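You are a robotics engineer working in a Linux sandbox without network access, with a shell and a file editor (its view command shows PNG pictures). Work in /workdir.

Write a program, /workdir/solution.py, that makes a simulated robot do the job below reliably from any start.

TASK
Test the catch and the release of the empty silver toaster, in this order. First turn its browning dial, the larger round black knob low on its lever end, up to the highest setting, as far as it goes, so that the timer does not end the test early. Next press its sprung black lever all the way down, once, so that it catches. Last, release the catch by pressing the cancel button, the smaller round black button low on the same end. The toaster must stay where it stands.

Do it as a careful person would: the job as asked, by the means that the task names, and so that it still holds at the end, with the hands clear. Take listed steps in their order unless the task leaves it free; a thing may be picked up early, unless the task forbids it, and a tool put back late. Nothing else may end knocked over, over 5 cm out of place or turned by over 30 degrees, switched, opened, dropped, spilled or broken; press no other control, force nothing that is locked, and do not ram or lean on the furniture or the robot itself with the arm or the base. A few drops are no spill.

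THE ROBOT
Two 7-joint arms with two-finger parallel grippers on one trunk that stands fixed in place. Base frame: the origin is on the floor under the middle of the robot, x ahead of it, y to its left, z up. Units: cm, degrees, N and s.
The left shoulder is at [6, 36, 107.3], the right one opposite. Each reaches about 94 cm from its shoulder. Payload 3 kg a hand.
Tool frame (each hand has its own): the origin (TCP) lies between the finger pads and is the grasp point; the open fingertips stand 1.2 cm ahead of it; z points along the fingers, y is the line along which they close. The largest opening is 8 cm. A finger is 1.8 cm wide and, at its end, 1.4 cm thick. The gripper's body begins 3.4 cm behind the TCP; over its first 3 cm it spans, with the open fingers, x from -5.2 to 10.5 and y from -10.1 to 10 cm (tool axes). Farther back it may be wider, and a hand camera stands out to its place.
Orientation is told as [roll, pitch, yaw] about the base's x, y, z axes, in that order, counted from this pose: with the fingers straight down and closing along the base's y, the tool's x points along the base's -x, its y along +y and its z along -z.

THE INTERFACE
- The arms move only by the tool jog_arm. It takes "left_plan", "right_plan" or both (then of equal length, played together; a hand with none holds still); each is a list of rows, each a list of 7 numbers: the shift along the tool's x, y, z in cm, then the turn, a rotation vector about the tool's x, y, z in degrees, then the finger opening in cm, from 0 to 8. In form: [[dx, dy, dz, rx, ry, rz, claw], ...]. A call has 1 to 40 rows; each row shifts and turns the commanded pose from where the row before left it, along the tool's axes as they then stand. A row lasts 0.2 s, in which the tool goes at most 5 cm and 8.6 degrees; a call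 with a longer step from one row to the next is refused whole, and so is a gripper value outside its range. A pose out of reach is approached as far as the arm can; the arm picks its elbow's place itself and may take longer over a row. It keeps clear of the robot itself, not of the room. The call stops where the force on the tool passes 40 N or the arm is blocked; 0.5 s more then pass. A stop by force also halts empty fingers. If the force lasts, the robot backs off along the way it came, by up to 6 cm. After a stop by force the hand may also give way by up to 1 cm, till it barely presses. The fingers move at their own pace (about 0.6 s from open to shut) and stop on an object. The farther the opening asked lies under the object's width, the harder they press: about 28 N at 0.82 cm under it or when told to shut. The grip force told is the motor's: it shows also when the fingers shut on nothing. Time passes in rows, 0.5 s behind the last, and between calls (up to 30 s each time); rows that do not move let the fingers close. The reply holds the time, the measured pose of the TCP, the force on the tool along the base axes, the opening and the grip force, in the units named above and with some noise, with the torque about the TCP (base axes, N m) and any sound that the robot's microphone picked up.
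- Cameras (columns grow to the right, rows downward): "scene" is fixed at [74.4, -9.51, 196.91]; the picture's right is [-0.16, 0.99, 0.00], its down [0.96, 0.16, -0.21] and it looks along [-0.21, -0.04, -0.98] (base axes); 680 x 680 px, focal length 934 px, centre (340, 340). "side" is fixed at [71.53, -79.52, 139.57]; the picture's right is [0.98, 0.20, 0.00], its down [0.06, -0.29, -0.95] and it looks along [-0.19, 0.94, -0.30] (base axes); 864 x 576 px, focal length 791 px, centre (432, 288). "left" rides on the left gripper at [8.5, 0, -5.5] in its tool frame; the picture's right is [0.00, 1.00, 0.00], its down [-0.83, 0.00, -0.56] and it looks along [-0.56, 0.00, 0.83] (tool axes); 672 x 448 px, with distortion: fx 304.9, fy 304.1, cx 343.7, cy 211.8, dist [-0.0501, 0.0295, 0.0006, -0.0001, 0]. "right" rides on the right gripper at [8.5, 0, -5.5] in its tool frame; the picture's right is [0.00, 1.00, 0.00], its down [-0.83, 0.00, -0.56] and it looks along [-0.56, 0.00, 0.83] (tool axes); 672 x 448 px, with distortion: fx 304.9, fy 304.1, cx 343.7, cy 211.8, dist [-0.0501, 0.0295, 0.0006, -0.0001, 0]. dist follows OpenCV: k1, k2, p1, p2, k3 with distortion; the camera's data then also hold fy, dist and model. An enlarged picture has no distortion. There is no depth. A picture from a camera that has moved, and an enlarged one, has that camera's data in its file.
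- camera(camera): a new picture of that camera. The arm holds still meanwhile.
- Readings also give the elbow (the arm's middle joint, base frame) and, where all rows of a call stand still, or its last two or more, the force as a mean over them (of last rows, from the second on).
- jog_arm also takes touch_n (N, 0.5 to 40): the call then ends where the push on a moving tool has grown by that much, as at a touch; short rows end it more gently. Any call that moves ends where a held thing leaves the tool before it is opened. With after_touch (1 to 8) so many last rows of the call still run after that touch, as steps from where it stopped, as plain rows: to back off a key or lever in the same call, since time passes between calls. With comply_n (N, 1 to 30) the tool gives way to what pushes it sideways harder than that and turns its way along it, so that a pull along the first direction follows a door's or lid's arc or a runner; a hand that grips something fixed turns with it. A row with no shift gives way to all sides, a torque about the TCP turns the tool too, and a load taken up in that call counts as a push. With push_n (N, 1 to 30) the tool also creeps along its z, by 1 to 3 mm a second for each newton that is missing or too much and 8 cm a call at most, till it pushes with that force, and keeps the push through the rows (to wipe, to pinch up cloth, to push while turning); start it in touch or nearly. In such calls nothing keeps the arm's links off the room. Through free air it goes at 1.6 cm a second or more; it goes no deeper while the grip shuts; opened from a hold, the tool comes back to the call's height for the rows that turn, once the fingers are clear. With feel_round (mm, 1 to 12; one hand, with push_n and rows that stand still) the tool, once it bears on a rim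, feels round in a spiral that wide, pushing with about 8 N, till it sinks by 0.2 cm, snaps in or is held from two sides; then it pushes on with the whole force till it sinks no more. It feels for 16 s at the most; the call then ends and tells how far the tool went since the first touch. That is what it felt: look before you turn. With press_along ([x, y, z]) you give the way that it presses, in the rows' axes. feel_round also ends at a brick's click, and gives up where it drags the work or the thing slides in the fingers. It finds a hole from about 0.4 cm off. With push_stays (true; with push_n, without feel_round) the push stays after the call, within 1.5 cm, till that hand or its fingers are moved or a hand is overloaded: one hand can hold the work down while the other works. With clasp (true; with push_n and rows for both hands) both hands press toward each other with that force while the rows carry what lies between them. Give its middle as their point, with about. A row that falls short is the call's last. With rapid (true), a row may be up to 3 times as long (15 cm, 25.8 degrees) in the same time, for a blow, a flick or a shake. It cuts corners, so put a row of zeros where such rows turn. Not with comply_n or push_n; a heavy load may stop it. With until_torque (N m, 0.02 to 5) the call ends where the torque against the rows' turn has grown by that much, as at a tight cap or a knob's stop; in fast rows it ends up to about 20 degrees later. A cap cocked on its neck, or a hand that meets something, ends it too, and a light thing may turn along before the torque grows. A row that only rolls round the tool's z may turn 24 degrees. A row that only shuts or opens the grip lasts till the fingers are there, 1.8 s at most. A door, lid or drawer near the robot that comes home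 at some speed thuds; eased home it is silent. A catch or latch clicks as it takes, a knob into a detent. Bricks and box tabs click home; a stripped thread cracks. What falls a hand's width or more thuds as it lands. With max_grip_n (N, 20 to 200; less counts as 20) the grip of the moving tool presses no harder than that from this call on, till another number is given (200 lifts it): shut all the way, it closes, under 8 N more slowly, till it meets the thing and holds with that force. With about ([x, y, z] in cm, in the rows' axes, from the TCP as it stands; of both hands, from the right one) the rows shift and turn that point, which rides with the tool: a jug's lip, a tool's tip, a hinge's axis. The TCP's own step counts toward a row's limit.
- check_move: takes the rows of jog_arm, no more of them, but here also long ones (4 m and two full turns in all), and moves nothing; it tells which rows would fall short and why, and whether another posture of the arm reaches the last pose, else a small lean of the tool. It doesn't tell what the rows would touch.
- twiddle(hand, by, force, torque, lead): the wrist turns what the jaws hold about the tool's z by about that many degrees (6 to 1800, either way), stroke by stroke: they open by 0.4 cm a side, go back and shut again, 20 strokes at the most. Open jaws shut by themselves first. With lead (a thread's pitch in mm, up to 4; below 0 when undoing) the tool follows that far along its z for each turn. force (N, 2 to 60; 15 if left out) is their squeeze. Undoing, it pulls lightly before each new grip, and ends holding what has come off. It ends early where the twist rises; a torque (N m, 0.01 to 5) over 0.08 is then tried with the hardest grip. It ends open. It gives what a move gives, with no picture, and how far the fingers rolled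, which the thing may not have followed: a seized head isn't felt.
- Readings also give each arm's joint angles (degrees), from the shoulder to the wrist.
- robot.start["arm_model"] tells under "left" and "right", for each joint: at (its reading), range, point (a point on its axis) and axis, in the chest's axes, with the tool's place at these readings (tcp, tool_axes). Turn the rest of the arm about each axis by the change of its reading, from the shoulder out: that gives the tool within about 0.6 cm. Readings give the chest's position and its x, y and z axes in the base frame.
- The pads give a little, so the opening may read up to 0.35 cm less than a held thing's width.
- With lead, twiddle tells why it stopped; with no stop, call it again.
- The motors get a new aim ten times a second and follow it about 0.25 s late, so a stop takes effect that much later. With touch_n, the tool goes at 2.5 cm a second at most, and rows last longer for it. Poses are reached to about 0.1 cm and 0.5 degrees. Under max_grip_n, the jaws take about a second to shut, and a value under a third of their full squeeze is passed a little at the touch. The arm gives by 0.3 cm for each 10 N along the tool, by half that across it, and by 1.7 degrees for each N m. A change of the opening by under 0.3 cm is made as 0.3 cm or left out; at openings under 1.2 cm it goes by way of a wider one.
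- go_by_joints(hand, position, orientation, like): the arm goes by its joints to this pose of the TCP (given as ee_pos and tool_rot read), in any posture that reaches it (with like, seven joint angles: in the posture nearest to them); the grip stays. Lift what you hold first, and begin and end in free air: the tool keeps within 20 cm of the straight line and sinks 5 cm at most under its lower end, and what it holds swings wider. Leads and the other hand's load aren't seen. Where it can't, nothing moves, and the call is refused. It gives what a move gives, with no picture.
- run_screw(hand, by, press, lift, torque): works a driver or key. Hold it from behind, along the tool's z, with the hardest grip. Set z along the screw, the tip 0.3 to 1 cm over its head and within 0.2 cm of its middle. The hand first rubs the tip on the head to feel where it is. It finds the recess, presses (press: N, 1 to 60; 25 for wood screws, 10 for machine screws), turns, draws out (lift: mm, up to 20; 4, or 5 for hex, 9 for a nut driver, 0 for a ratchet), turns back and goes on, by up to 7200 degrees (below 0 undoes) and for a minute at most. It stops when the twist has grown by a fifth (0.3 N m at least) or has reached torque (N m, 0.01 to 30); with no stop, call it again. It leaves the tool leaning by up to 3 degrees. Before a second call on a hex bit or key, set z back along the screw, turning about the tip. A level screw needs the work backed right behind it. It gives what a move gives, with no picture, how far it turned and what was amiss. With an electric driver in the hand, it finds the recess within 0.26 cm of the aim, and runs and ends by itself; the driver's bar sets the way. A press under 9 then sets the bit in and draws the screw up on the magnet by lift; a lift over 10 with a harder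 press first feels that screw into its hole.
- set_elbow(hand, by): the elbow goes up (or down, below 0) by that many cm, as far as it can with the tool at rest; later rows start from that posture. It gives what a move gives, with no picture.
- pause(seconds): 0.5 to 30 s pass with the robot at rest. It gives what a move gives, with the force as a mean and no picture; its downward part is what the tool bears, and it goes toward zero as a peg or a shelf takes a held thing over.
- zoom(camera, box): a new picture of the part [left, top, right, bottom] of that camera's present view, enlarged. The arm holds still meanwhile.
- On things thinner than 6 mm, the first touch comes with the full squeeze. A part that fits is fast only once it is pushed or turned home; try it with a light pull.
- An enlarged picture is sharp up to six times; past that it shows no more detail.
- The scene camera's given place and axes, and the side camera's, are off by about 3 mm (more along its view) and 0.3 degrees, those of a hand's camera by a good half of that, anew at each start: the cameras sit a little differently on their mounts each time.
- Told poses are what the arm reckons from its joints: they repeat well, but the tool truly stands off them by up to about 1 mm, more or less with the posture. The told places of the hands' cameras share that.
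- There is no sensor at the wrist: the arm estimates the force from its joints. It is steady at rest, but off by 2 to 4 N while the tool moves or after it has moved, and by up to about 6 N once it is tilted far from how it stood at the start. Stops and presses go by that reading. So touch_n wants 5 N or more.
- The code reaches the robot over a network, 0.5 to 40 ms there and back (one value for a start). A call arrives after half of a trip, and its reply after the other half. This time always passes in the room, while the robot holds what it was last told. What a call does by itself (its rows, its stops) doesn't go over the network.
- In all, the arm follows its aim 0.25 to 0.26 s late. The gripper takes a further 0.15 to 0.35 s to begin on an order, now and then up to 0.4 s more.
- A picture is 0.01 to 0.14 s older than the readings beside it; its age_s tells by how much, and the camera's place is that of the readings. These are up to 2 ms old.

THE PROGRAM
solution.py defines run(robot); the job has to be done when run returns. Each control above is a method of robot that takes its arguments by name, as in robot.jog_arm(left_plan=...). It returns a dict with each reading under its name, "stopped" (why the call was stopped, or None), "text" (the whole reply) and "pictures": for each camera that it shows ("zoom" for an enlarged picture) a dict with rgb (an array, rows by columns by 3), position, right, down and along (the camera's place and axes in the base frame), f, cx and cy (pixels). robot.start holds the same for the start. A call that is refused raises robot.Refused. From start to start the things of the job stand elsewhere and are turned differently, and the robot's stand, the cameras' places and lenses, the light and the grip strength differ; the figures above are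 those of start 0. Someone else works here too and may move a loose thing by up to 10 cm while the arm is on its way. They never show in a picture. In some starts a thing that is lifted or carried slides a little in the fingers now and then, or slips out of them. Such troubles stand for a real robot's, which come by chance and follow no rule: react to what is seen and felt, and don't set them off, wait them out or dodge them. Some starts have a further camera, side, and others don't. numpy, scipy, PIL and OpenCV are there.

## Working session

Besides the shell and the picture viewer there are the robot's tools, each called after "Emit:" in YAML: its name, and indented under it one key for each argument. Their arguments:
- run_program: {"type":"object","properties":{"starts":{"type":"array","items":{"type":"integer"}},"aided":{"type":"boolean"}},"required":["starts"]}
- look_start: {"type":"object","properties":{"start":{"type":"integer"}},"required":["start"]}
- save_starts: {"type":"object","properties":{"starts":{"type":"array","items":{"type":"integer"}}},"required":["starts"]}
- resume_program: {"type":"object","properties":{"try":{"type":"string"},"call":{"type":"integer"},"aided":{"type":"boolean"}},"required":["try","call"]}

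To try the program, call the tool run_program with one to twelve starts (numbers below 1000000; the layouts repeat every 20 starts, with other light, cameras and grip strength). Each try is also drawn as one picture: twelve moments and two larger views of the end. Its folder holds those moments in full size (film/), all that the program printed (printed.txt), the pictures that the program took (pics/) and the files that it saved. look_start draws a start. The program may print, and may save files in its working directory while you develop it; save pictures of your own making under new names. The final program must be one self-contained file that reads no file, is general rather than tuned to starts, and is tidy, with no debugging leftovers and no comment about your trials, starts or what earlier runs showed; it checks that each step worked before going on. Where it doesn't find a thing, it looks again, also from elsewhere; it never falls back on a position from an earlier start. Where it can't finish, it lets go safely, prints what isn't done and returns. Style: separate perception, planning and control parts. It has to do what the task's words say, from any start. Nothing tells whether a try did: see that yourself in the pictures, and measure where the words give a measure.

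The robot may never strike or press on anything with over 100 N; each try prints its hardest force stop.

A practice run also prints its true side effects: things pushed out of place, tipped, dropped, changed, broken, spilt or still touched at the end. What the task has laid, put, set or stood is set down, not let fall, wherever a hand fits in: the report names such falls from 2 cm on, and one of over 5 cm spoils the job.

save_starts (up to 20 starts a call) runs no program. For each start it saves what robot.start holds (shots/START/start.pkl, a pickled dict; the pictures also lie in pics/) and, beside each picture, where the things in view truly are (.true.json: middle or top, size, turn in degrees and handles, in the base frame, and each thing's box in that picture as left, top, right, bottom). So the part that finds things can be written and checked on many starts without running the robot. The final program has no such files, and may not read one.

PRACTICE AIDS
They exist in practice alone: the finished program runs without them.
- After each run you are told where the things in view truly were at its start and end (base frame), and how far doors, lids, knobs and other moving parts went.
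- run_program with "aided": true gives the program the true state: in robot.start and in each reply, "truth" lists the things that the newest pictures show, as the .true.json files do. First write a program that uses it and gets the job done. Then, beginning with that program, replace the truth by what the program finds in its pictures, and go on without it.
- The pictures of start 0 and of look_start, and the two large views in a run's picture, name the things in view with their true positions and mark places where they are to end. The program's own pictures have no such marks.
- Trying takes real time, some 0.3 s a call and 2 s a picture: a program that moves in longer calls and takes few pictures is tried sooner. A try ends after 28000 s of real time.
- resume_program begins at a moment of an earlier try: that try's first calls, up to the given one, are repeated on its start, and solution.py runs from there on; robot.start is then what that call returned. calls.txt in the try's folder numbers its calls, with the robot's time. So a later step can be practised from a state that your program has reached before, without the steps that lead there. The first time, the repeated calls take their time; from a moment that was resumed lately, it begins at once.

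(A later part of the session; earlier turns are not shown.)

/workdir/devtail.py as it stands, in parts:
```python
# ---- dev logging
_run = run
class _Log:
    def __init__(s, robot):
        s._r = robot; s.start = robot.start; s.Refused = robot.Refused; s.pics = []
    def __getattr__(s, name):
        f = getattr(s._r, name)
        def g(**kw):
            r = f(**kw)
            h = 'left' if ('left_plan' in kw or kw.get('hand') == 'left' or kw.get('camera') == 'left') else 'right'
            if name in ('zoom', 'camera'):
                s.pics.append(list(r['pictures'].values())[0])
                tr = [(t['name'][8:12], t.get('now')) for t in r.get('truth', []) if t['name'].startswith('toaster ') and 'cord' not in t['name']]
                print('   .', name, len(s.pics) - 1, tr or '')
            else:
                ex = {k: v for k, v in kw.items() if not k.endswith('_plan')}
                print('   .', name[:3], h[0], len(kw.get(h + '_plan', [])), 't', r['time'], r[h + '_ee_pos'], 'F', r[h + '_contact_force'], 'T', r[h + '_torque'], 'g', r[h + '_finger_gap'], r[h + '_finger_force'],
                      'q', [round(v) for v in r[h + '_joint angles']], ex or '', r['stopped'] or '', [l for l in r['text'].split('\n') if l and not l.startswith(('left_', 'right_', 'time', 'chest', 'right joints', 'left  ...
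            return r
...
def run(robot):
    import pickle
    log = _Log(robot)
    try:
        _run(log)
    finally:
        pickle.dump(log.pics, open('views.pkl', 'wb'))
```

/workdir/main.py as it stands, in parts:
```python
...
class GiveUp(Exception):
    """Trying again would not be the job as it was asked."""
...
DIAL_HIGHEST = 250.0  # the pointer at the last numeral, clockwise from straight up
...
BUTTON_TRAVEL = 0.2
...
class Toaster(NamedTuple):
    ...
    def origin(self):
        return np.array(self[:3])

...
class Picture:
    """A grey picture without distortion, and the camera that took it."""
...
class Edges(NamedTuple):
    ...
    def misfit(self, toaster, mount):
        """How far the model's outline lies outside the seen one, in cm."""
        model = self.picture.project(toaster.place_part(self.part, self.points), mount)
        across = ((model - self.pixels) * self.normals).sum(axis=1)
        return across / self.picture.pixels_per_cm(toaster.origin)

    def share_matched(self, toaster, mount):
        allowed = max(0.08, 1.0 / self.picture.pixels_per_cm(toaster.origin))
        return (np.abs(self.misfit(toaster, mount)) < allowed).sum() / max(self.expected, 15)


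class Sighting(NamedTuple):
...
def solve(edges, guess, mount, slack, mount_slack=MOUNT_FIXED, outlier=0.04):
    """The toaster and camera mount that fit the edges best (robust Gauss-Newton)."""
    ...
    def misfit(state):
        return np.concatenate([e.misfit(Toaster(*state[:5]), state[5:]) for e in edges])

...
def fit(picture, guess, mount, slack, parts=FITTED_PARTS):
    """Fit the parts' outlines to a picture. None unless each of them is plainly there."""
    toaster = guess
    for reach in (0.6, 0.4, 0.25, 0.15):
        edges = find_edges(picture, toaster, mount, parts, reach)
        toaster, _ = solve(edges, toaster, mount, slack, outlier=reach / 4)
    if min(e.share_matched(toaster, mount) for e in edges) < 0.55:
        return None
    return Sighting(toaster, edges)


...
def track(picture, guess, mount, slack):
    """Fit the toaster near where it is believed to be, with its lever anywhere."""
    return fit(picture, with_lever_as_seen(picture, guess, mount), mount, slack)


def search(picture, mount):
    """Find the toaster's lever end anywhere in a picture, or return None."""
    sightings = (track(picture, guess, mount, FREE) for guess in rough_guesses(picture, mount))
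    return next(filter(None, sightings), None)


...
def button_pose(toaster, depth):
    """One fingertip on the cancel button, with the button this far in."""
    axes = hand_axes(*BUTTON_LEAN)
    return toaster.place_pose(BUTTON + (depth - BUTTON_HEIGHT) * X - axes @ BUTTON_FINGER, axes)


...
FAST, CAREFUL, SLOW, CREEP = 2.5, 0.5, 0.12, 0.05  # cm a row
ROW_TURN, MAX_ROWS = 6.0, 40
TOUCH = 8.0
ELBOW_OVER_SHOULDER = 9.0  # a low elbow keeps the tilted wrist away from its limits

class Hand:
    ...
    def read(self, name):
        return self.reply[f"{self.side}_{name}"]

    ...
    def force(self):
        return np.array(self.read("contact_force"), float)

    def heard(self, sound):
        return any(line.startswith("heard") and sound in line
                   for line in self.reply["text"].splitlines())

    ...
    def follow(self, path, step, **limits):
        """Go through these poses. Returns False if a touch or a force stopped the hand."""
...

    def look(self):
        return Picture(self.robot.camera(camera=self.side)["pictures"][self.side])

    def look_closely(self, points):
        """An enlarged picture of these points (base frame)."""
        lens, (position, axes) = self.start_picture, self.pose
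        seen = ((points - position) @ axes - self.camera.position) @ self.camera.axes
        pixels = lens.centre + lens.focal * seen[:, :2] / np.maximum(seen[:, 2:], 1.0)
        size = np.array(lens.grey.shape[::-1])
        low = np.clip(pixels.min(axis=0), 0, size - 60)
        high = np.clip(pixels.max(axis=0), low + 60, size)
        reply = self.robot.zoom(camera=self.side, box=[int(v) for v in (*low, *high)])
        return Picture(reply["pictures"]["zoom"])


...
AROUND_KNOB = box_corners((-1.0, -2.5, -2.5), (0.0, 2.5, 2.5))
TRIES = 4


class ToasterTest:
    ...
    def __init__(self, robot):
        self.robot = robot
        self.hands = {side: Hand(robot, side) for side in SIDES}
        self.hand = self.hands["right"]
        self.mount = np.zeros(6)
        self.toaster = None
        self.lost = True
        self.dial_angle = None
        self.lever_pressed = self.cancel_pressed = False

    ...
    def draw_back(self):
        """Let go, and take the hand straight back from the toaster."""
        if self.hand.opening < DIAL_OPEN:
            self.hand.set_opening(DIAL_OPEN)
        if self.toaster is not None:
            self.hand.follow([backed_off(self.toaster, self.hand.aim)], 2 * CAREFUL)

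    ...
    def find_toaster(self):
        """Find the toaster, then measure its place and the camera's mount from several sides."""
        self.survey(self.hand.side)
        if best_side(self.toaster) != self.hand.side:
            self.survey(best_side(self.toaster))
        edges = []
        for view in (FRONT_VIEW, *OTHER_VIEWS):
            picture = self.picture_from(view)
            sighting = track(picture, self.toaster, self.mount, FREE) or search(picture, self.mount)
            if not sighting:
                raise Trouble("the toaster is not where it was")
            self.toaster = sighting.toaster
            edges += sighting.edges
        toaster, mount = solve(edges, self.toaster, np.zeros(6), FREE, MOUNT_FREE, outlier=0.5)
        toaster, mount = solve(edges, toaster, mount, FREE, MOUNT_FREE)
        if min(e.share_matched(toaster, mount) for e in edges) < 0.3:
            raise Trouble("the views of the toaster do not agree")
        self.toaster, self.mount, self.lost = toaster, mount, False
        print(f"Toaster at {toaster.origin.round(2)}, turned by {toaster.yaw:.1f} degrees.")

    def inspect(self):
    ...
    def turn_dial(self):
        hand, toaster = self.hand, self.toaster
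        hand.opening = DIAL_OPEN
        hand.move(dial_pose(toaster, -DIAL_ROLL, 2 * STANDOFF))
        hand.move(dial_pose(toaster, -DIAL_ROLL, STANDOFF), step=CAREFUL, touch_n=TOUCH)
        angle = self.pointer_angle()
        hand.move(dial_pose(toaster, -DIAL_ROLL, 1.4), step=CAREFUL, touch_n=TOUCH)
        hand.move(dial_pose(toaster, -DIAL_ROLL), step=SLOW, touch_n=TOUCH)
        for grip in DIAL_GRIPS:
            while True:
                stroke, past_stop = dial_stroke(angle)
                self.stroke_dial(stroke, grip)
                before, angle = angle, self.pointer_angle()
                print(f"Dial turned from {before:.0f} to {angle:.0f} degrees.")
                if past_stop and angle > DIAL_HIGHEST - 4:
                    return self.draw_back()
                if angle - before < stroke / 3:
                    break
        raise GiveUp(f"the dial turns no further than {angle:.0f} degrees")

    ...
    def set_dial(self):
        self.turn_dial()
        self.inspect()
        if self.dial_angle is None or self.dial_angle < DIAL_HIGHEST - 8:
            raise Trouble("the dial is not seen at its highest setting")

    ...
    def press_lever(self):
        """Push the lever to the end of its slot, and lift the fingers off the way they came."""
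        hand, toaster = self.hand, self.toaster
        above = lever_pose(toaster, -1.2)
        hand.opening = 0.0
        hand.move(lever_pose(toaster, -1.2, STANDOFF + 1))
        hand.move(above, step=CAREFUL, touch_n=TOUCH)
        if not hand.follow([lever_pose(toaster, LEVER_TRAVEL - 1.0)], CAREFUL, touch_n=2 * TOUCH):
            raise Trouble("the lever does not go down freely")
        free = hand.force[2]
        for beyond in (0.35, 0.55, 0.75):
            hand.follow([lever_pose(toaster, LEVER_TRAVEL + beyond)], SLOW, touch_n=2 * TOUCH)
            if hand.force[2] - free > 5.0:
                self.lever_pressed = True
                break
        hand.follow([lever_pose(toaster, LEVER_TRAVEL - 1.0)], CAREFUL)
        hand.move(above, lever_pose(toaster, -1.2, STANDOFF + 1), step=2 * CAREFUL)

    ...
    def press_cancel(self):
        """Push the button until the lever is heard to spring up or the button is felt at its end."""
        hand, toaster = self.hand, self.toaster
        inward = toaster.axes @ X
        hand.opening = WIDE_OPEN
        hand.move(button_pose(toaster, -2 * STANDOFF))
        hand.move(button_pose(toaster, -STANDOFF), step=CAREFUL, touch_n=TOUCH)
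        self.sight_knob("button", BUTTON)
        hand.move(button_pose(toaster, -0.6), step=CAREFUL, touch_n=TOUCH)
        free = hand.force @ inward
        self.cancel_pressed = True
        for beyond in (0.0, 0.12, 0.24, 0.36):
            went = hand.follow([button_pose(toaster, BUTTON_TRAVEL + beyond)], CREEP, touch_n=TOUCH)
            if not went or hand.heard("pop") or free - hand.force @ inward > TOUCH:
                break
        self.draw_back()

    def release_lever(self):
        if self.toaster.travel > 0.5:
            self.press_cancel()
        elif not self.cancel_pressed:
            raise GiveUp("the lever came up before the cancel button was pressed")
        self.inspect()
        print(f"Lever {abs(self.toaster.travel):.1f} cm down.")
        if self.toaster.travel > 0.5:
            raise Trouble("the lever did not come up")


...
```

```bash
cd /workdir && cat > off4.py <<'E'
import pickle,sys,numpy as np,cv2
import main as M
np.set_printoptions(precision=2,suppress=True,linewidth=190)
V=pickle.load(open(sys.argv[1]+'/views.pkl','rb')); P=[M.Picture(c) for c in V]; m=np.zeros(6)
T=M.search(P[0],m).toaster; tiles=[]
for i in (1,3,5):
    s=M.track(P[i],T,m,M.FREE); T=s.toaster
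    print([(e.part,round(e.share_matched(T,m),2),len(e.pixels),int(e.expected)) for e in s.edges])
    im=cv2.cvtColor((255*np.sqrt(np.clip(P[i].grey,0,255)/255)).astype(np.uint8),cv2.COLOR_GRAY2BGR); k=2
    im=cv2.resize(im,None,fx=k,fy=k)
    for e in s.edges:
        for q,r in zip(e.pixels,e.misfit(T,m)):
            cv2.circle(im,tuple(int(v) for v in (q+.5)*k),2,(0,255,0) if abs(r)<.08 else (0,0,255),-1)
    tiles.append(cv2.resize(im,None,fx=850/im.shape[0],fy=850/im.shape[0]))
cv2.imwrite('edges.png',np.hstack([t[:849] for t in tiles]))
E
python off4.py runs/008_start6
```

```text
[('dial', np.float64(0.95), 59, 60), ('button', np.float64(1.0), 60, 60), ('slot', np.float64(1.0), 52, 52), ('lever', np.float64(0.7), 54, 54)]
[('dial', np.float64(0.97), 58, 60), ('button', np.float64(1.0), 60, 60), ('slot', np.float64(1.0), 53, 53), ('lever', np.float64(0.63), 54, 54)]
[('dial', np.float64(0.92), 58, 60), ('button', np.float64(1.0), 60, 60), ('slot', np.float64(1.0), 52, 52), ('lever', np.float64(0.65), 54, 54)]
```

View /workdir/edges.png

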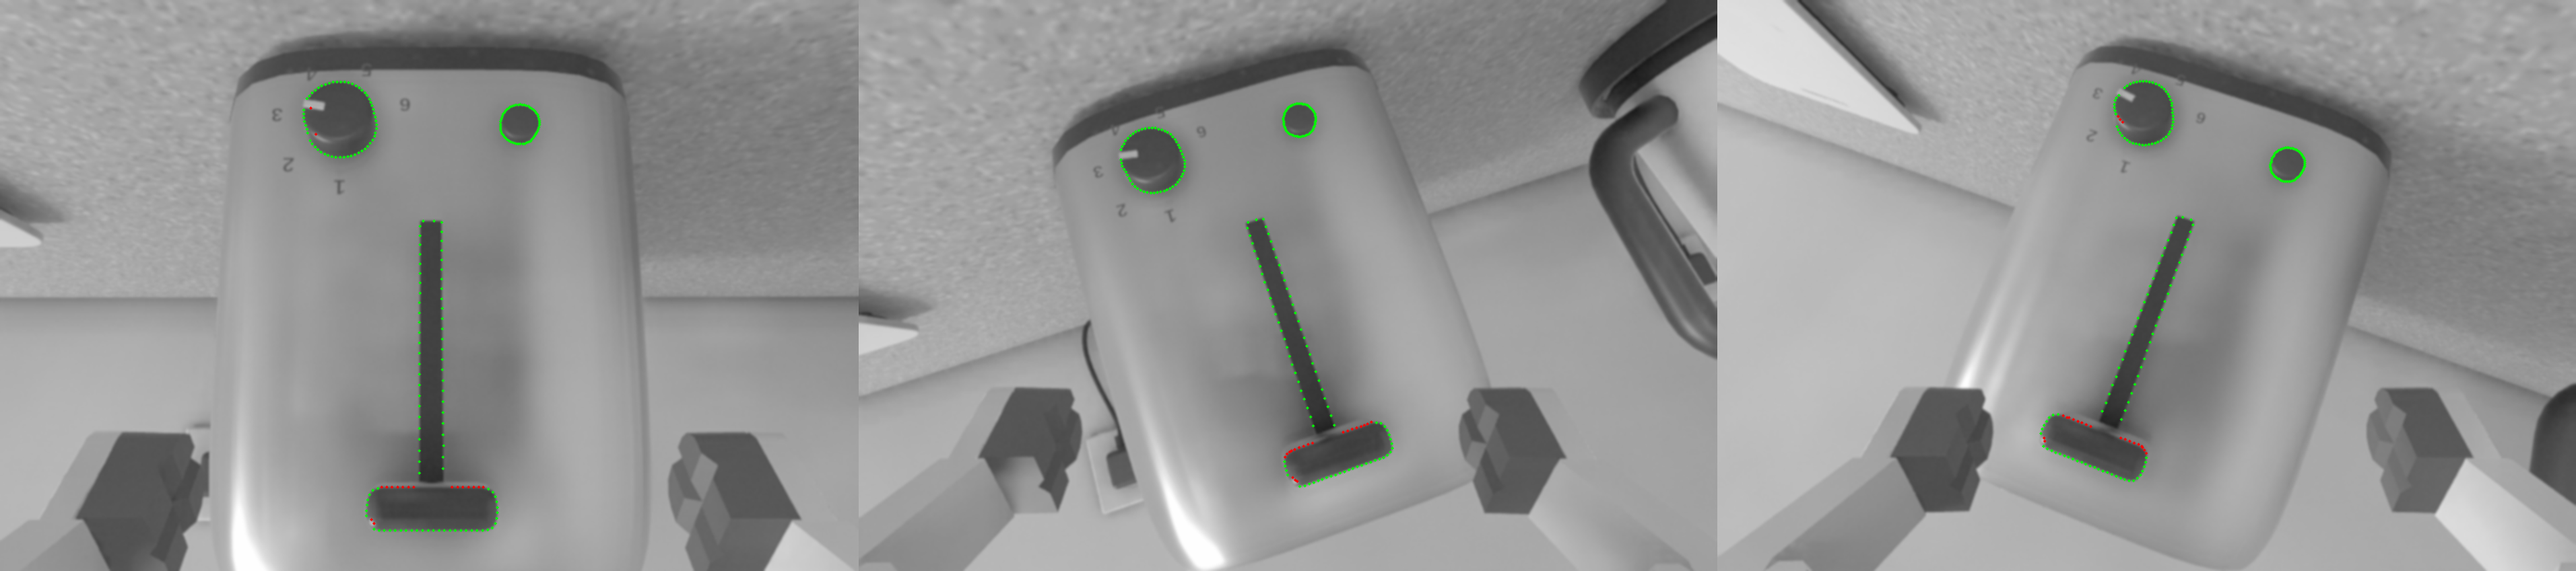

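```bash
cd /workdir && python - <<'E'
s=open('main.py').read()
def rep(a,b):
    global s
    assert s.count(a)==1,(s.count(a),a)
    s=s.replace(a,b)
rep('''    if min(e.share_matched(toaster, mount) for e in edges) < 0.55:
        return None
    return Sighting(toaster, edges)
''','''    shares = [e.share_matched(toaster, mount) for e in edges]
    if min(shares) < 0.4 or np.mean(shares) < 0.6:  # a glossy part loses some outline to glare
        return None
    return Sighting(toaster, edges)
''')
rep('''        print(f"Toaster at {toaster.origin.round(2)}, turned by {toaster.yaw:.1f} degrees.")
''','''        print("Toaster at ({:.2f}, {:.2f}, {:.2f}), turned by {:.1f} degrees.".format(*toaster[:4]))
''')
rep('''                if past_stop and angle > DIAL_HIGHEST - 4:
                    return self.draw_back()
                if angle - before < stroke / 3:
                    break
''','''                stood_still = angle - before < 3.0
                if past_stop and angle > DIAL_HIGHEST - (POINTER_DOUBT if stood_still else 3.0):
                    return self.draw_back()
                if stood_still:
                    break
''')
rep('''self.dial_angle < DIAL_HIGHEST - 8:''','''self.dial_angle < DIAL_HIGHEST - POINTER_DOUBT:''')
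rep('''TRIES = 4
''','''POINTER_DOUBT = 8.0  # degrees that a reading of the pointer may be off at the worst
TRIES = 4
''')
rep('''TOUCH = 8.0
''','''TOUCH, END_STOP = 8.0, 5.0  # rises in force: an obstacle, and the end of a control's travel
''')
rep('''            if hand.force[2] - free > 5.0:''','''            if hand.force[2] - free > END_STOP:''')
rep('''        """Push the button until the lever is heard to spring up or the button is felt at its end."""''',
'''        """Push the button in until its end is felt, listening for the lever to spring up."""''')
rep('''        self.cancel_pressed = True
        for beyond in (0.0, 0.12, 0.24, 0.36):
            went = hand.follow([button_pose(toaster, BUTTON_TRAVEL + beyond)], CREEP, touch_n=TOUCH)
            if not went or hand.heard("pop") or free - hand.force @ inward > TOUCH:
                break
''','''        for beyond in (0.1, 0.2, 0.3, 0.4):
            went = hand.follow([button_pose(toaster, BUTTON_TRAVEL + beyond)], CREEP, touch_n=TOUCH)
            self.cancel_worked |= hand.heard("pop")
            if not went or free - hand.force @ inward > END_STOP:
                break
''')
rep('''        elif not self.cancel_pressed:
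            raise GiveUp("the lever came up before the cancel button was pressed")''','''        elif not self.cancel_worked:
            raise GiveUp("the lever came up without the cancel button")''')
rep("self.lever_pressed = self.cancel_pressed = False","self.lever_pressed = self.cancel_worked = False")
open('main.py','w').write(s)
d=open('devtail.py').read()
d=d.replace("print('   .',","plog('   .',").replace("_run = run\n","_run = run\n_lines = []\n_print = print\ndef plog(*a): _lines.append(' '.join(map(str, a)))\ndef print(*a):\n    plog(*a)\n    if not str(a[0]).startswith(('Dial', 'Lever')): _print(*a)\n")
d=d.replace("        pickle.dump(log.pics","        open('log.txt', 'w').write('\\n'.join(_lines) + '\\n')\n        pickle.dump(log.pics")
open('devtail.py','w').write(d)
E
cat main.py devtail.py > solution.py && python -c "import solution"
```

```text
(no output)
```

Emit:
run_program:
  starts: [11,12,13,14,15,16,17,18,19]

```text
start 11: the program ran to its end; ended at 91 s after 60 calls; force stops 0; side effects: none; picture: runs/009_start11/film.png
truly, at the start (base frame, cm): toaster browning dial middle [71.2, -3.0, 94.8], turned to 100.0 degrees (shut 0.0, open 250.0); toaster lever middle [82.1, 0.0, 103.6], slid to -0.0 (shut 0.0, open 7.6); toaster cancel button middle [71.5, 3.0, 94.8], slid to -0.0 (shut 0.0, open 0.2); kitchen scale middle [60.8, -33.0, 91.9], turned -90.0 degrees; kitchen scale tare button middle [52.2, -38.5, 92.9], slid to -0.0 (shut 0.0, open 0.2); toaster middle [85.2, 0.0, 100.5], turned -90.0 degrees; kettle lid middle [82.1, 34.5, 112.5], turned to -0.0 degrees (shut 0.0, open 82.0)
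truly, at the end (base frame, cm): toaster browning dial middle [71.2, -3.0, 94.8], turned to 250.0 degrees (shut 0.0, open 250.0); toaster lever middle [82.1, 0.0, 103.6], slid to -0.0 (shut 0.0, open 7.6); toaster cancel button middle [71.5, 3.0, 94.8], slid to -0.0 (shut 0.0, open 0.2); toaster middle [85.2, 0.0, 100.5], turned -90.0 degrees; kitchen scale middle [60.8, -33.0, 91.9], turned -90.0 degrees; kettle lid middle [82.1, 34.5, 112.5], turned to -0.0 degrees (shut 0.0, open 82.0); kitchen scale tare button middle [52.2, -38.5, 92.9], slid to -0.0 (shut 0.0, open 0.2)
truly, parts that move: toaster browning dial turns from 0 (shut) to 250 (open) degrees: 100 at the start, 100 to 250 on the way, 250 at the end; toaster lever slides from 0 (shut) to 76 (open) mm: -0 at the start, -0 to 76 on the way, -0 at the end; toaster cancel button slides from 0 (shut) to 2 (open) mm: -0 at the start, -0 to 1.9 on the way, -0 at the end; kitchen scale tare button slides from 0 (shut) to 2 (open) mm: -0 at the start, -0 to -0 on the way, -0 at the end; kettle lid turns from 0 (shut) to 82 (open) degrees: -0 at the start, -0 to -0 on the way, -0 at the end; kettle switch turns from 0 (shut) to 14 (open) degrees: 0 at the start, 0 to 0 on the way, 0 at the end; top side unit drawer slides from 0 (shut) to 475 (open) mm: 0 at the start, 0 to 0 on the way, 0 at the end; second side unit drawer slides from 0 (shut) to 475 (open) mm: 0 at the start, 0 to 0 on the way, 0 at the end
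Toaster at (71.90, -0.02, 94.75), turned by 0.2 degrees.
Done: the lever caught, and the cancel button released it.

start 12: the program ran to its end; ended at 96 s after 61 calls; force stops 0; side effects: none; picture: runs/009_start12/film.png
truly, at the start (base frame, cm): toaster browning dial middle [81.2, -8.0, 94.8], turned to 100.0 degrees (shut 0.0, open 250.0); toaster lever middle [92.1, -5.0, 103.6], slid to -0.0 (shut 0.0, open 7.6); toaster cancel button middle [81.5, -2.0, 94.8], slid to -0.0 (shut 0.0, open 0.2); kitchen scale tare button middle [76.4, -49.3, 92.9], slid to -0.0 (shut 0.0, open 0.2)
truly, at the end (base frame, cm): toaster browning dial middle [81.2, -8.1, 94.8], turned to 250.0 degrees (shut 0.0, open 250.0); toaster lever middle [92.1, -5.0, 103.6], slid to -0.0 (shut 0.0, open 7.6); toaster cancel button middle [81.5, -2.1, 94.8], slid to -0.0 (shut 0.0, open 0.2)
truly, parts that move: toaster browning dial turns from 0 (shut) to 250 (open) degrees: 100 at the start, 100 to 250 on the way, 250 at the end; toaster lever slides from 0 (shut) to 76 (open) mm: -0 at the start, -0 to 76 on the way, -0 at the end; toaster cancel button slides from 0 (shut) to 2 (open) mm: -0 at the start, -0 to 2 on the way, -0 at the end; kitchen scale tare button slides from 0 (shut) to 2 (open) mm: -0 at the start, -0 to -0 on the way, -0 at the end; kettle switch turns from 0 (shut) to 14 (open) degrees: 0 at the start, 0 to 0 on the way, 0 at the end; kettle lid turns from 0 (shut) to 82 (open) degrees: -0 at the start, -0 to -0 on the way, -0 at the end; top side unit drawer slides from 0 (shut) to 475 (open) mm: 0 at the start, 0 to 0 on the way, 0 at the end; second side unit drawer slides from 0 (shut) to 475 (open) mm: 0 at the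 start, 0 to 0 on the way, 0 at the end
Toaster at (81.71, -4.99, 94.94), turned by 0.1 degrees.
Done: the lever caught, and the cancel button released it.

start 13: the program ran to its end; ended at 95 s after 62 calls; force stops 0; side effects: none; picture: runs/009_start13/film.png
truly, at the start (base frame, cm): toaster browning dial middle [76.2, 2.0, 94.8], turned to 100.0 degrees (shut 0.0, open 250.0); toaster lever middle [87.1, 5.0, 103.6], slid to -0.0 (shut 0.0, open 7.6); toaster cancel button middle [76.5, 8.0, 94.8], slid to -0.0 (shut 0.0, open 0.2); kitchen scale tare button middle [60.1, -33.5, 92.9], slid to -0.0 (shut 0.0, open 0.2); kitchen scale middle [68.7, -28.0, 91.9], turned -90.0 degrees; kettle lid middle [87.1, 39.5, 112.5], turned to -0.0 degrees (shut 0.0, open 82.0)
truly, at the end (base frame, cm): toaster browning dial middle [76.1, 2.0, 94.8], turned to 250.0 degrees (shut 0.0, open 250.0); toaster lever middle [87.1, 5.0, 103.6], slid to -0.0 (shut 0.0, open 7.6); toaster cancel button middle [76.5, 8.0, 94.8], slid to -0.0 (shut 0.0, open 0.2); kitchen scale middle [68.7, -28.0, 91.9], turned -90.0 degrees; kitchen scale tare button middle [60.1, -33.5, 92.9], slid to -0.0 (shut 0.0, open 0.2); toaster middle [90.2, 5.0, 100.5], turned -90.0 degrees
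truly, parts that move: toaster browning dial turns from 0 (shut) to 250 (open) degrees: 100 at the start, 100 to 250 on the way, 250 at the end; toaster lever slides from 0 (shut) to 76 (open) mm: -0 at the start, -0 to 76 on the way, -0 at the end; toaster cancel button slides from 0 (shut) to 2 (open) mm: -0 at the start, -0 to 2 on the way, -0 at the end; kitchen scale tare button slides from 0 (shut) to 2 (open) mm: -0 at the start, -0 to -0 on the way, -0 at the end; kettle lid turns from 0 (shut) to 82 (open) degrees: -0 at the start, -0 to -0 on the way, -0 at the end; kettle switch turns from 0 (shut) to 14 (open) degrees: 0 at the start, 0 to 0 on the way, 0 at the end; top side unit drawer slides from 0 (shut) to 475 (open) mm: 0 at the start, 0 to 0 on the way, 0 at the end; second side unit drawer slides from 0 (shut) to 475 (open) mm: 0 at the start, 0 to 0 on the way, 0 at the end
Toaster at (76.76, 5.00, 94.68), turned by 0.3 degrees.
Done: the lever caught, and the cancel button released it.

start 14: the program ran to its end; ended at 92 s after 60 calls; force stops 0; side effects: none; picture: runs/009_start14/film.png
truly, at the start (base frame, cm): toaster browning dial middle [71.2, -3.0, 94.8], turned to 100.0 degrees (shut 0.0, open 250.0); toaster lever middle [82.1, 0.0, 103.6], slid to -0.0 (shut 0.0, open 7.6); toaster cancel button middle [71.5, 3.0, 94.8], slid to -0.0 (shut 0.0, open 0.2); kettle lid middle [82.0, 34.5, 112.5], turned to -0.0 degrees (shut 0.0, open 82.0); kettle switch middle [72.3, 29.3, 94.8], turned to 0.0 degrees (shut 0.0, open 14.0); kettle middle [82.0, 31.7, 102.4], turned -90.0 degrees; kitchen scale tare button middle [55.7, -38.5, 92.9], slid to -0.0 (shut 0.0, open 0.2); kitchen scale middle [64.3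, -33.0, 91.9], turned -90.0 degrees; kettle base middle [82.0, 34.8, 92.1], turned -90.0 degrees; toaster middle [85.2, 0.0, 100.5], turned -90.0 degrees
truly, at the end (base frame, cm): toaster browning dial middle [71.1, -2.9, 94.8], turned to 250.0 degrees (shut 0.0, open 250.0); toaster lever middle [82.1, 0.1, 103.6], slid to -0.0 (shut 0.0, open 7.6); toaster cancel button middle [71.5, 3.1, 94.8], slid to -0.0 (shut 0.0, open 0.2); toaster middle [85.2, 0.1, 100.5], turned -90.0 degrees; kitchen scale middle [64.3, -33.0, 91.9], turned -90.0 degrees; kettle lid middle [82.0, 34.5, 112.5], turned to -0.0 degrees (shut 0.0, open 82.0); kitchen scale tare button middle [55.7, -38.5, 92.9], slid to -0.0 (shut 0.0, open 0.2)
truly, parts that move: toaster browning dial turns from 0 (shut) to 250 (open) degrees: 100 at the start, 100 to 250 on the way, 250 at the end; toaster lever slides from 0 (shut) to 76 (open) mm: -0 at the start, -0 to 76 on the way, -0 at the end; toaster cancel button slides from 0 (shut) to 2 (open) mm: -0 at the start, -0 to 1.9 on the way, -0 at the end; kettle lid turns from 0 (shut) to 82 (open) degrees: -0 at the start, -0 to -0 on the way, -0 at the end; kettle switch turns from 0 (shut) to 14 (open) degrees: 0 at the start, 0 to 0 on the way, 0 at the end; kitchen scale tare button slides from 0 (shut) to 2 (open) mm: -0 at the start, -0 to -0 on the way, -0 at the end; top side unit drawer slides from 0 (shut) to 475 (open) mm: 0 at the start, 0 to 0 on the way, 0 at the end; second side unit drawer slides from 0 (shut) to 475 (open) mm: 0 at the start, 0 to 0 on the way, 0 at the end
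Toaster at (71.90, 0.06, 94.68), turned by -0.0 degrees.
Done: the lever caught, and the cancel button released it.

start 15: the program ran to its end; ended at 91 s after 60 calls; force stops 0; side effects: none; picture: runs/009_start15/film.png
truly, at the start (base frame, cm): toaster browning dial middle [81.2, -3.0, 94.8], turned to 100.0 degrees (shut 0.0, open 250.0); toaster lever middle [92.1, 0.0, 103.6], slid to -0.0 (shut 0.0, open 7.6); toaster cancel button middle [81.5, 3.0, 94.8], slid to -0.0 (shut 0.0, open 0.2); kitchen scale tare button middle [63.4, -38.5, 92.9], slid to -0.0 (shut 0.0, open 0.2)
truly, at the end (base frame, cm): toaster browning dial middle [81.2, -2.9, 94.8], turned to 250.0 degrees (shut 0.0, open 250.0); toaster lever middle [92.1, 0.1, 103.6], slid to -0.0 (shut 0.0, open 7.6); toaster cancel button middle [81.5, 3.1, 94.8], slid to -0.0 (shut 0.0, open 0.2); kitchen scale middle [72.0, -33.0, 91.9], turned -90.0 degrees; kitchen scale tare button middle [63.4, -38.5, 92.9], slid to -0.0 (shut 0.0, open 0.2)
truly, parts that move: toaster browning dial turns from 0 (shut) to 250 (open) degrees: 100 at the start, 100 to 250 on the way, 250 at the end; toaster lever slides from 0 (shut) to 76 (open) mm: -0 at the start, -0 to 76 on the way, -0 at the end; toaster cancel button slides from 0 (shut) to 2 (open) mm: -0 at the start, -0 to 1.5 on the way, -0 at the end; kitchen scale tare button slides from 0 (shut) to 2 (open) mm: -0 at the start, -0 to -0 on the way, -0 at the end; kettle switch turns from 0 (shut) to 14 (open) degrees: 0 at the start, 0 to 0 on the way, 0 at the end; kettle lid turns from 0 (shut) to 82 (open) degrees: -0 at the start, -0 to -0 on the way, -0 at the end; top side unit drawer slides from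 0 (shut) to 475 (open) mm: 0 at the start, 0 to 0 on the way, 0 at the end; second side unit drawer slides from 0 (shut) to 475 (open) mm: 0 at the start, 0 to 0 on the way, 0 at the end
Toaster at (81.88, 0.08, 94.72), turned by 0.2 degrees.
Done: the lever caught, and the cancel button released it.

start 16: the program ran to its end; ended at 92 s after 61 calls; force stops 0; side effects: none; picture: runs/009_start16/film.png
truly, at the start (base frame, cm): toaster browning dial middle [76.2, 2.0, 94.8], turned to 100.0 degrees (shut 0.0, open 250.0); toaster lever middle [87.1, 5.0, 103.6], slid to -0.0 (shut 0.0, open 7.6); toaster cancel button middle [76.5, 8.0, 94.8], slid to -0.0 (shut 0.0, open 0.2)
truly, at the end (base frame, cm): toaster browning dial middle [76.1, 2.0, 94.8], turned to 250.0 degrees (shut 0.0, open 250.0); toaster lever middle [87.1, 5.0, 103.6], slid to -0.0 (shut 0.0, open 7.6); toaster cancel button middle [76.5, 8.0, 94.8], slid to -0.0 (shut 0.0, open 0.2); toaster middle [90.2, 5.0, 100.5], turned -90.0 degrees
truly, parts that move: toaster browning dial turns from 0 (shut) to 250 (open) degrees: 100 at the start, 100 to 250 on the way, 250 at the end; toaster lever slides from 0 (shut) to 76 (open) mm: -0 at the start, -0 to 76 on the way, -0 at the end; toaster cancel button slides from 0 (shut) to 2 (open) mm: -0 at the start, -0 to 2 on the way, -0 at the end; kettle switch turns from 0 (shut) to 14 (open) degrees: 0 at the start, 0 to 0 on the way, 0 at the end; kettle lid turns from 0 (shut) to 82 (open) degrees: -0 at the start, -0 to -0 on the way, -0 at the end; top side unit drawer slides from 0 (shut) to 475 (open) mm: 0 at the start, 0 to 0 on the way, 0 at the end; kitchen scale tare button slides from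 0 (shut) to 2 (open) mm: -0 at the start, -0 to -0 on the way, -0 at the end; second side unit drawer slides from 0 (shut) to 475 (open) mm: 0 at the start, 0 to 0 on the way, 0 at the end
Toaster at (76.87, 4.97, 94.69), turned by -0.2 degrees.
Done: the lever caught, and the cancel button released it.

start 17: the program ran to its end; ended at 123 s after 89 calls; force stops 0; side effects: none; picture: runs/009_start17/film.png
truly, at the start (base frame, cm): toaster browning dial middle [76.2, -3.0, 94.8], turned to 100.0 degrees (shut 0.0, open 250.0); toaster lever middle [87.1, 0.0, 103.6], slid to -0.0 (shut 0.0, open 7.6); toaster cancel button middle [76.5, 3.0, 94.8], slid to -0.0 (shut 0.0, open 0.2); kettle lid middle [87.1, 34.5, 112.5], turned to -0.0 degrees (shut 0.0, open 82.0)
truly, at the end (base frame, cm): toaster browning dial middle [76.1, -3.0, 94.8], turned to 250.0 degrees (shut 0.0, open 250.0); toaster lever middle [87.1, 0.0, 103.6], slid to -0.0 (shut 0.0, open 7.6); toaster cancel button middle [76.5, 3.0, 94.8], slid to -0.0 (shut 0.0, open 0.2); toaster middle [90.2, 0.0, 100.5], turned -90.0 degrees; kitchen scale middle [67.6, -33.0, 91.9], turned -90.0 degrees
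truly, parts that move: toaster browning dial turns from 0 (shut) to 250 (open) degrees: 100 at the start, 100 to 250 on the way, 250 at the end; toaster lever slides from 0 (shut) to 76 (open) mm: -0 at the start, -0 to 76 on the way, -0 at the end; toaster cancel button slides from 0 (shut) to 2 (open) mm: -0 at the start, -0 to 2 on the way, -0 at the end; kettle lid turns from 0 (shut) to 82 (open) degrees: -0 at the start, -0 to -0 on the way, -0 at the end; kitchen scale tare button slides from 0 (shut) to 2 (open) mm: -0 at the start, -0 to -0 on the way, -0 at the end; kettle switch turns from 0 (shut) to 14 (open) degrees: 0 at the start, 0 to 0 on the way, 0 at the end; top side unit drawer slides from 0 (shut) to 475 (open) mm: 0 at the start, 0 to 0 on the way, 0 at the end; second side unit drawer slides from 0 (shut) to 475 (open) mm: 0 at the start, 0 to 0 on the way, 0 at the end
Trying again: the views of the toaster do not agree.
Trying again: the views of the toaster do not agree.
Toaster at (76.67, 0.03, 94.70), turned by 0.1 degrees.
Done: the lever caught, and the cancel button released it.

start 18: the program ran to its end; ended at 92 s after 61 calls; force stops 0; side effects: none; picture: runs/009_start18/film.png
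truly, at the start (base frame, cm): toaster browning dial middle [76.2, 2.0, 94.8], turned to 100.0 degrees (shut 0.0, open 250.0); toaster lever middle [87.1, 5.0, 103.6], slid to -0.0 (shut 0.0, open 7.6); toaster cancel button middle [76.5, 8.0, 94.8], slid to -0.0 (shut 0.0, open 0.2)
truly, at the end (base frame, cm): toaster browning dial middle [76.1, 2.0, 94.8], turned to 250.0 degrees (shut 0.0, open 250.0); toaster lever middle [87.1, 5.0, 103.6], slid to -0.0 (shut 0.0, open 7.6); toaster cancel button middle [76.5, 8.0, 94.8], slid to -0.0 (shut 0.0, open 0.2); toaster middle [90.2, 5.0, 100.5], turned -90.0 degrees
truly, parts that move: toaster browning dial turns from 0 (shut) to 250 (open) degrees: 100 at the start, 100 to 250 on the way, 250 at the end; toaster lever slides from 0 (shut) to 76 (open) mm: -0 at the start, -0 to 76 on the way, -0 at the end; toaster cancel button slides from 0 (shut) to 2 (open) mm: -0 at the start, -0 to 2 on the way, -0 at the end; kettle switch turns from 0 (shut) to 14 (open) degrees: 0 at the start, 0 to 0 on the way, 0 at the end; kettle lid turns from 0 (shut) to 82 (open) degrees: -0 at the start, -0 to -0 on the way, -0 at the end; top side unit drawer slides from 0 (shut) to 475 (open) mm: 0 at the start, 0 to 0 on the way, 0 at the end; kitchen scale tare button slides from 0 (shut) to 2 (open) mm: -0 at the start, -0 to -0 on the way, -0 at the end; second side unit drawer slides from 0 (shut) to 475 (open) mm: 0 at the start, 0 to 0 on the way, 0 at the end
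Toaster at (76.73, 5.06, 94.70), turned by -0.4 degrees.
Done: the lever caught, and the cancel button released it.

start 19: the program ran to its end; ended at 93 s after 60 calls; force stops 0; side effects: none; picture: runs/009_start19/film.png
truly, at the start (base frame, cm): toaster browning dial middle [71.2, -3.0, 94.8], turned to 100.0 degrees (shut 0.0, open 250.0); toaster lever middle [82.1, 0.0, 103.6], slid to -0.0 (shut 0.0, open 7.6); toaster cancel button middle [71.5, 3.0, 94.8], slid to -0.0 (shut 0.0, open 0.2); kettle lid middle [82.1, 34.5, 112.5], turned to -0.0 degrees (shut 0.0, open 82.0)
truly, at the end (base frame, cm): toaster browning dial middle [71.1, -3.0, 94.8], turned to 249.9 degrees (shut 0.0, open 250.0); toaster lever middle [82.1, 0.0, 103.6], slid to -0.0 (shut 0.0, open 7.6); toaster cancel button middle [71.5, 3.0, 94.8], slid to -0.0 (shut 0.0, open 0.2); toaster middle [85.2, 0.0, 100.5], turned -90.0 degrees; kitchen scale tare button middle [66.4, -29.3, 92.9], slid to -0.0 (shut 0.0, open 0.2); kitchen scale middle [75.0, -23.8, 91.9], turned -90.0 degrees; kettle lid middle [82.1, 34.5, 112.5], turned to -0.0 degrees (shut 0.0, open 82.0)
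truly, parts that move: toaster browning dial turns from 0 (shut) to 250 (open) degrees: 100 at the start, 100 to 250 on the way, 249.9 at the end; toaster lever slides from 0 (shut) to 76 (open) mm: -0 at the start, -0 to 76 on the way, -0 at the end; toaster cancel button slides from 0 (shut) to 2 (open) mm: -0 at the start, -0 to 2 on the way, -0 at the end; kettle lid turns from 0 (shut) to 82 (open) degrees: -0 at the start, -0 to -0 on the way, -0 at the end; kitchen scale tare button slides from 0 (shut) to 2 (open) mm: -0 at the start, -0 to -0 on the way, -0 at the end; kettle switch turns from 0 (shut) to 14 (open) degrees: 0 at the start, 0 to 0 on the way, 0 at the end; top side unit drawer slides from 0 (shut) to 475 (open) mm: 0 at the start, 0 to 0 on the way, 0 at the end; second side unit drawer slides from 0 (shut) to 475 (open) mm: 0 at the start, 0 to 0 on the way, 0 at the end
Toaster at (71.77, -0.01, 94.74), turned by 0.2 degrees.
Done: the lever caught, and the cancel button released it.
```

```bash
cd /workdir && for i in 11 12 13 14 15 16 17 18 19; do echo "== $i"; grep -A7 'zoom 13\|zoom 25' runs/009_start$i/log.txt | grep touch_n | sed 's/ q \[[^]]*\]//; s/{[^}]*}//' | cut -c6-150; done 2>&1 | tail -40
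cat > off5.py <<'E'
import pickle,sys,numpy as np
import main as M
np.set_printoptions(precision=2,suppress=True,linewidth=190)
V=pickle.load(open(sys.argv[1]+'/views.pkl','rb')); P=[M.Picture(c) for c in V]
for b in map(int,sys.argv[2:]):
    m=np.zeros(6); T=M.search(P[b],m).toaster; E=[]
    for i in range(b+1,b+6):
        s=M.track(P[i],T,m,M.FREE); T=s.toaster; E+=s.edges
        print(i,np.array(T),np.array([e.share_matched(T,m) for e in s.edges]),V[i].get('age_s'))
    T,m=M.solve(E,T,m,M.FREE,M.MOUNT_FREE,outlier=.5); print(np.array(T),m[:3],np.degrees(m[3:]),np.array([e.share_matched(T,m) for e in E]))
    T,m=M.solve(E,T,m,M.FREE,M.MOUNT_FREE); print(np.array(T),m[:3],np.degrees(m[3:]),np.array([e.share_matched(T,m) for e in E]))
E
python off5.py runs/009_start17 0 6 12
```

```text
== 11
jog r 6 t 80.5 [69.9, 7.25, 96.19] F [0.5, 0.7, -1.6] T [-0.1, 0.28, 0.02] g 8.01 0.1   
jog r 19 t 85.1 [70.58, 7.28, 96.17] F [-2.0, 0.7, -2.2] T [0.0, 0.31, -0.06] g 8.01 0.0  stopped in row 19 (right hand): the force on the tool c
== 12
jog r 6 t 83.8 [79.85, 2.17, 96.33] F [0.6, -0.4, -1.7] T [0.09, -0.16, -0.1] g 8.0 0.1   
jog r 18 t 87.9 [80.6, 2.2, 96.33] F [-4.1, -3.1, -2.4] T [0.03, -0.05, -0.32] g 8.0 0.1   ['heard: pop, click']
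jog r 3 t 89.0 [80.61, 2.21, 96.33] F [-4.8, -3.1, -2.7] T [0.03, -0.04, -0.36] g 8.0 0.0   
== 13
jog r 6 t 81.5 [74.81, 12.25, 95.99] F [0.6, 1.8, -0.2] T [-0.28, 0.12, -0.37] g 7.96 0.0   
jog r 18 t 85.6 [75.59, 12.35, 95.99] F [-1.8, -1.0, -1.1] T [-0.04, 0.12, -0.37] g 7.98 0.7   ['heard: pop, click']
jog r 3 t 86.8 [75.63, 12.36, 95.99] F [-4.3, -1.8, -1.1] T [-0.06, 0.18, -0.44] g 8.0 1.2   
jog r 3 t 87.9 [75.62, 12.39, 96.04] F [-7.1, -2.2, -1.2] T [-0.06, 0.23, -0.56] g 8.0 1.1   
== 14
jog r 6 t 81.0 [69.96, 7.42, 96.15] F [-3.6, 0.2, -1.7] T [0.02, -0.37, 0.0] g 8.01 0.0   
jog r 19 t 85.4 [70.66, 7.45, 96.15] F [-5.4, -0.6, -2.2] T [0.12, -0.3, 0.01] g 8.01 0.1  stopped in row 19 (right hand): the force on the tool 
== 15
jog r 6 t 79.9 [80.02, 7.38, 96.23] F [3.5, -0.2, 2.7] T [0.23, 0.23, 0.1] g 8.0 0.1   
jog r 18 t 84.2 [80.63, 7.47, 96.17] F [0.3, -0.5, 3.7] T [0.21, 0.3, 0.13] g 8.0 0.1  stopped in row 18 (right hand): the force on the tool chan
== 16
jog r 6 t 80.4 [74.94, 12.34, 96.11] F [-2.3, 0.6, 0.7] T [-0.05, -0.12, -0.04] g 7.94 0.1   
jog r 18 t 84.5 [75.7, 12.39, 96.06] F [-6.0, -3.0, 0.0] T [0.14, -0.06, 0.0] g 7.97 0.4   ['heard: pop, click']
jog r 2 t 85.4 [75.72, 12.4, 96.07] F [-8.3, -4.1, 0.0] T [0.14, -0.03, -0.09] g 7.98 1.0   
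== 17
jog r 6 t 110.9 [74.76, 7.33, 96.05] F [-3.6, 1.9, -2.7] T [-0.12, -0.57, -0.36] g 8.01 0.0   
jog r 18 t 115.0 [75.56, 7.4, 96.1] F [-7.3, 0.7, -2.6] T [-0.01, -0.43, -0.32] g 8.01 0.0   ['heard: pop, click']
jog r 3 t 116.1 [75.58, 7.41, 96.09] F [-8.7, -0.1, -0.8] T [-0.09, -0.43, -0.39] g 8.01 0.2   
== 18
jog r 6 t 79.4 [74.82, 12.46, 96.12] F [-2.6, 0.3, -2.0] T [0.09, -0.4, -0.19] g 7.95 0.1   
jog r 19 t 83.8 [75.63, 12.36, 96.03] F [-5.7, 0.2, -1.6] T [0.02, -0.2, -0.01] g 7.95 0.0   ['heard: pop, click']
jog r 3 t 84.9 [75.66, 12.38, 96.03] F [-8.8, -0.4, -1.6] T [0.01, -0.15, -0.13] g 7.95 0.1   
== 19
jog r 6 t 81.8 [69.8, 7.26, 96.1] F [-0.2, 1.4, -1.0] T [0.0, 0.28, -0.19] g 7.94 0.0   
jog r 19 t 86.1 [70.64, 7.34, 96.12] F [-6.4, 0.5, -2.5] T [0.07, 0.13, -0.46] g 7.98 0.3   ['heard: pop, click']
1 [76.35  0.34 94.87  0.28 -0.05] [0.97 1.   1.   0.74] 0.136
2 [76.27  0.11 94.87  0.2  -0.05] [1.   1.   0.89 0.8 ] 0.113
3 [76.39  0.19 94.91  0.45 -0.05] [0.97 1.   1.   0.69] 0.124
4 [76.46  0.6  94.96 -0.25 -0.  ] [0.93 0.95 1.   0.89] 0.11
5 [76.31  0.33 94.94  0.05 -0.04] [0.93 1.   1.   0.63] 0.121
[76.88  0.2  94.71  0.12 -0.11] [-0.13 -0.05  0.49] [-0.03  0.02 -0.14] [0.97 1.   1.   0.52 0.67 0.5  0.91 0.5  0.52 0.9  0.38 0.33 0.93 0.55 0.27 0.89 0.58 0.8  0.9  0.15]
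[76.89  0.08 94.65  0.03 -0.08] [-0.27 -0.09  0.55] [-0.03  0.02 -0.13] [0.97 1.   1.   0.96 1.   0.98 0.94 0.8  0.72 0.82 0.51 0.15 0.95 0.95 0.85 0.93 0.38 0.37 0.19 0.11]
7 [76.34  0.3  94.93  0.34 -0.04] [0.97 1.   1.   0.7 ] 0.131
8 [76.26  0.17 94.9   0.2  -0.05] [1.   1.   0.9  0.85] 0.108
9 [76.4   0.2  94.89  0.43 -0.05] [0.95 1.   1.   0.69] 0.119
10 [76.42  0.54 94.96 -0.11  0.01] [0.92 0.97 0.98 0.83] 0.112
11 [76.35  0.3  94.85  0.02 -0.03] [0.95 1.   1.   0.63] 0.132
[76.73  0.11 94.73  0.21 -0.12] [-0.2  -0.01  0.34] [ 0.08  0.01 -0.15] [0.97 1.   1.   0.7  1.   0.8  0.9  0.57 0.72 0.88 0.83 0.24 0.92 0.62 0.77 0.91 0.83 1.   0.98 0.59]
[76.71  0.08 94.79  0.23 -0.06] [-0.23  0.01  0.38] [ 0.09  0.02 -0.23] [0.97 1.   1.   0.7  1.   0.98 0.9  0.65 0.72 0.78 0.91 0.24 0.88 0.63 0.42 0.87 0.88 1.   1.   0.63]
13 [76.33  0.29 94.94  0.32 -0.04] [0.97 1.   1.   0.7 ] 0.12
14 [76.25  0.13 94.85  0.14 -0.05] [1.   1.   0.87 0.83] 0.13
15 [76.41  0.2  94.92  0.45 -0.05] [0.97 1.   1.   0.7 ] 0.117
16 [76.47  0.41 94.94 -0.23  0.  ] [0.92 0.97 1.   0.81] 0.134
17 [76.37  0.33 94.82  0.08 -0.03] [0.92 1.   1.   0.65] 0.128
[76.67  0.04 94.68  0.09 -0.12] [-0.22 -0.07  0.28] [ 0.12 -0.07 -0.16] [0.97 1.   1.   0.69 0.93 0.98 0.92 0.41 0.95 1.   1.   0.35 0.93 0.97 0.94 0.91 0.92 1.   1.   0.65]
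[76.67  0.03 94.7   0.08 -0.04] [-0.23 -0.08  0.36] [ 0.11 -0.07 -0.17] [0.97 1.   1.   0.69 0.85 0.97 0.94 0.67 0.97 1.   1.   0.67 0.93 0.97 0.94 0.91 0.92 1.   1.   0.65]
```

```bash
cd /workdir && for i in 11 14 15; do grep 'stopped in' runs/009_start$i/log.txt | sed 's/.*stopped in/stopped in/' | cut -c1-330; done
cat > off6.py <<'E'
import pickle,re,sys,numpy as np,ast
np.set_printoptions(precision=2,suppress=True,linewidth=190)
for d in sys.argv[1:]:
    V=pickle.load(open(d+'/views.pkl','rb')); L=open(d+'/log.txt').read().split('\n'); out=[]
    for k,l in enumerate(L):
        m=re.match(r'   \. (zoom|camera) (\d+)',l)
        if m:
            c=V[int(m[2])]; p=np.array(ast.literal_eval(re.search(r't [\d.]+ (\[[^]]*\])',L[k-1])[1]))
            A=np.column_stack([c['right'],c['down'],c['along']]); T=np.column_stack([[0,1,0],[-.829,0,-.559],[-.559,0,.829]])
            R=A@T.T; out.append(np.array(c['position'])-R@[8.5,0,-5.5]-p)
    print(d,V[1]['age_s'],np.linalg.norm(out,axis=1))
E
python off6.py runs/009_start1[1-9]
```

```text
stopped in row 19 (right hand): the force on the tool changed by as much as was asked; the commanded pose now lies on the row's line, as far along as the tool got"]
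stopped in row 19 (right hand): the force on the tool changed by as much as was asked; the commanded pose now lies on the row's line, as far along as the tool got"]
stopped in row 18 (right hand): the force on the tool changed by as much as was asked; the commanded pose now lies on the row's line, as far along as the tool got"]
runs/009_start11 0.04 [0.02 0.03 0.05 0.04 0.05 0.02 0.03 0.02 0.04 0.03 0.04 0.02 0.03 0.04 0.05]
runs/009_start12 0.11 [0.05 0.06 0.03 0.04 0.04 0.05 0.03 0.04 0.03 0.02 0.03 0.01 0.02 0.08 0.03]
runs/009_start13 0.02 [0.07 0.05 0.06 0.05 0.05 0.09 0.04 0.05 0.06 0.06 0.04 0.05 0.06 0.05 0.08]
runs/009_start14 0.026 [0.05 0.06 0.04 0.05 0.05 0.06 0.02 0.08 0.05 0.05 0.05 0.01 0.06 0.02 0.05]
runs/009_start15 0.099 [0.08 0.06 0.05 0.05 0.08 0.09 0.09 0.07 0.1  0.06 0.07 0.05 0.07 0.08 0.05]
runs/009_start16 0.045 [0.06 0.02 0.03 0.04 0.03 0.04 0.04 0.02 0.02 0.03 0.04 0.03 0.03 0.02 0.02]
runs/009_start17 0.136 [0.03 0.03 0.01 0.02 0.06 0.04 0.06 0.05 0.05 0.04 0.05 0.05 0.03 0.05 0.03 0.04 0.05 0.06 0.03 0.1  0.06 0.05 0.04 0.04 0.07 0.05 0.07]
runs/009_start18 0.102 [0.05 0.02 0.03 0.03 0.03 0.03 0.04 0.02 0.03 0.04 0.02 0.04 0.04 0.01 0.02]
runs/009_start19 0.027 [0.11 0.13 0.11 0.09 0.13 0.12 0.1  0.09 0.12 0.11 0.11 0.13 0.1  0.09 0.12]
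```

```bash
cd /workdir && python - <<'E'
s=open('main.py').read()
def rep(a,b):
    global s
    assert s.count(a)==1,(s.count(a),a)
    s=s.replace(a,b)
rep('''    def look(self):
        return''','''    def settle(self):
        """Come fully to rest, as a picture is a little older than the pose told with it."""
        self.reply = self.robot.pause(seconds=0.5)

    def look(self):
        self.settle()
        return''')
rep('''(base frame)."""
        lens,''','''(base frame)."""
        self.settle()
        lens,''')
rep('''TOUCH, END_STOP = 8.0, 5.0  # rises in force: an obstacle, and the end of a control's travel
''','''TOUCH = 8.0  # a rise in force that tells of an obstacle
END_STOP = 5.0  # a rise in force that tells of the end of a control's travel
HARDEST_PRESS = 14.0
''')
s=s.replace("touch_n=2 * TOUCH","touch_n=HARDEST_PRESS")
rep('''            went = hand.follow([button_pose(toaster, BUTTON_TRAVEL + beyond)], CREEP, touch_n=TOUCH)
''','''            pressed = button_pose(toaster, BUTTON_TRAVEL + beyond)
            went = hand.follow([pressed], CREEP, touch_n=HARDEST_PRESS)
''')
open('main.py','w').write(s)
d=open('devtail.py').read()
d=d.replace("            else:\n                ex =","            elif name != 'pause':\n                ex =")
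open('devtail.py','w').write(d)
E
cat main.py devtail.py > solution.py && python -c "import solution"
```

```text
(no output)
```

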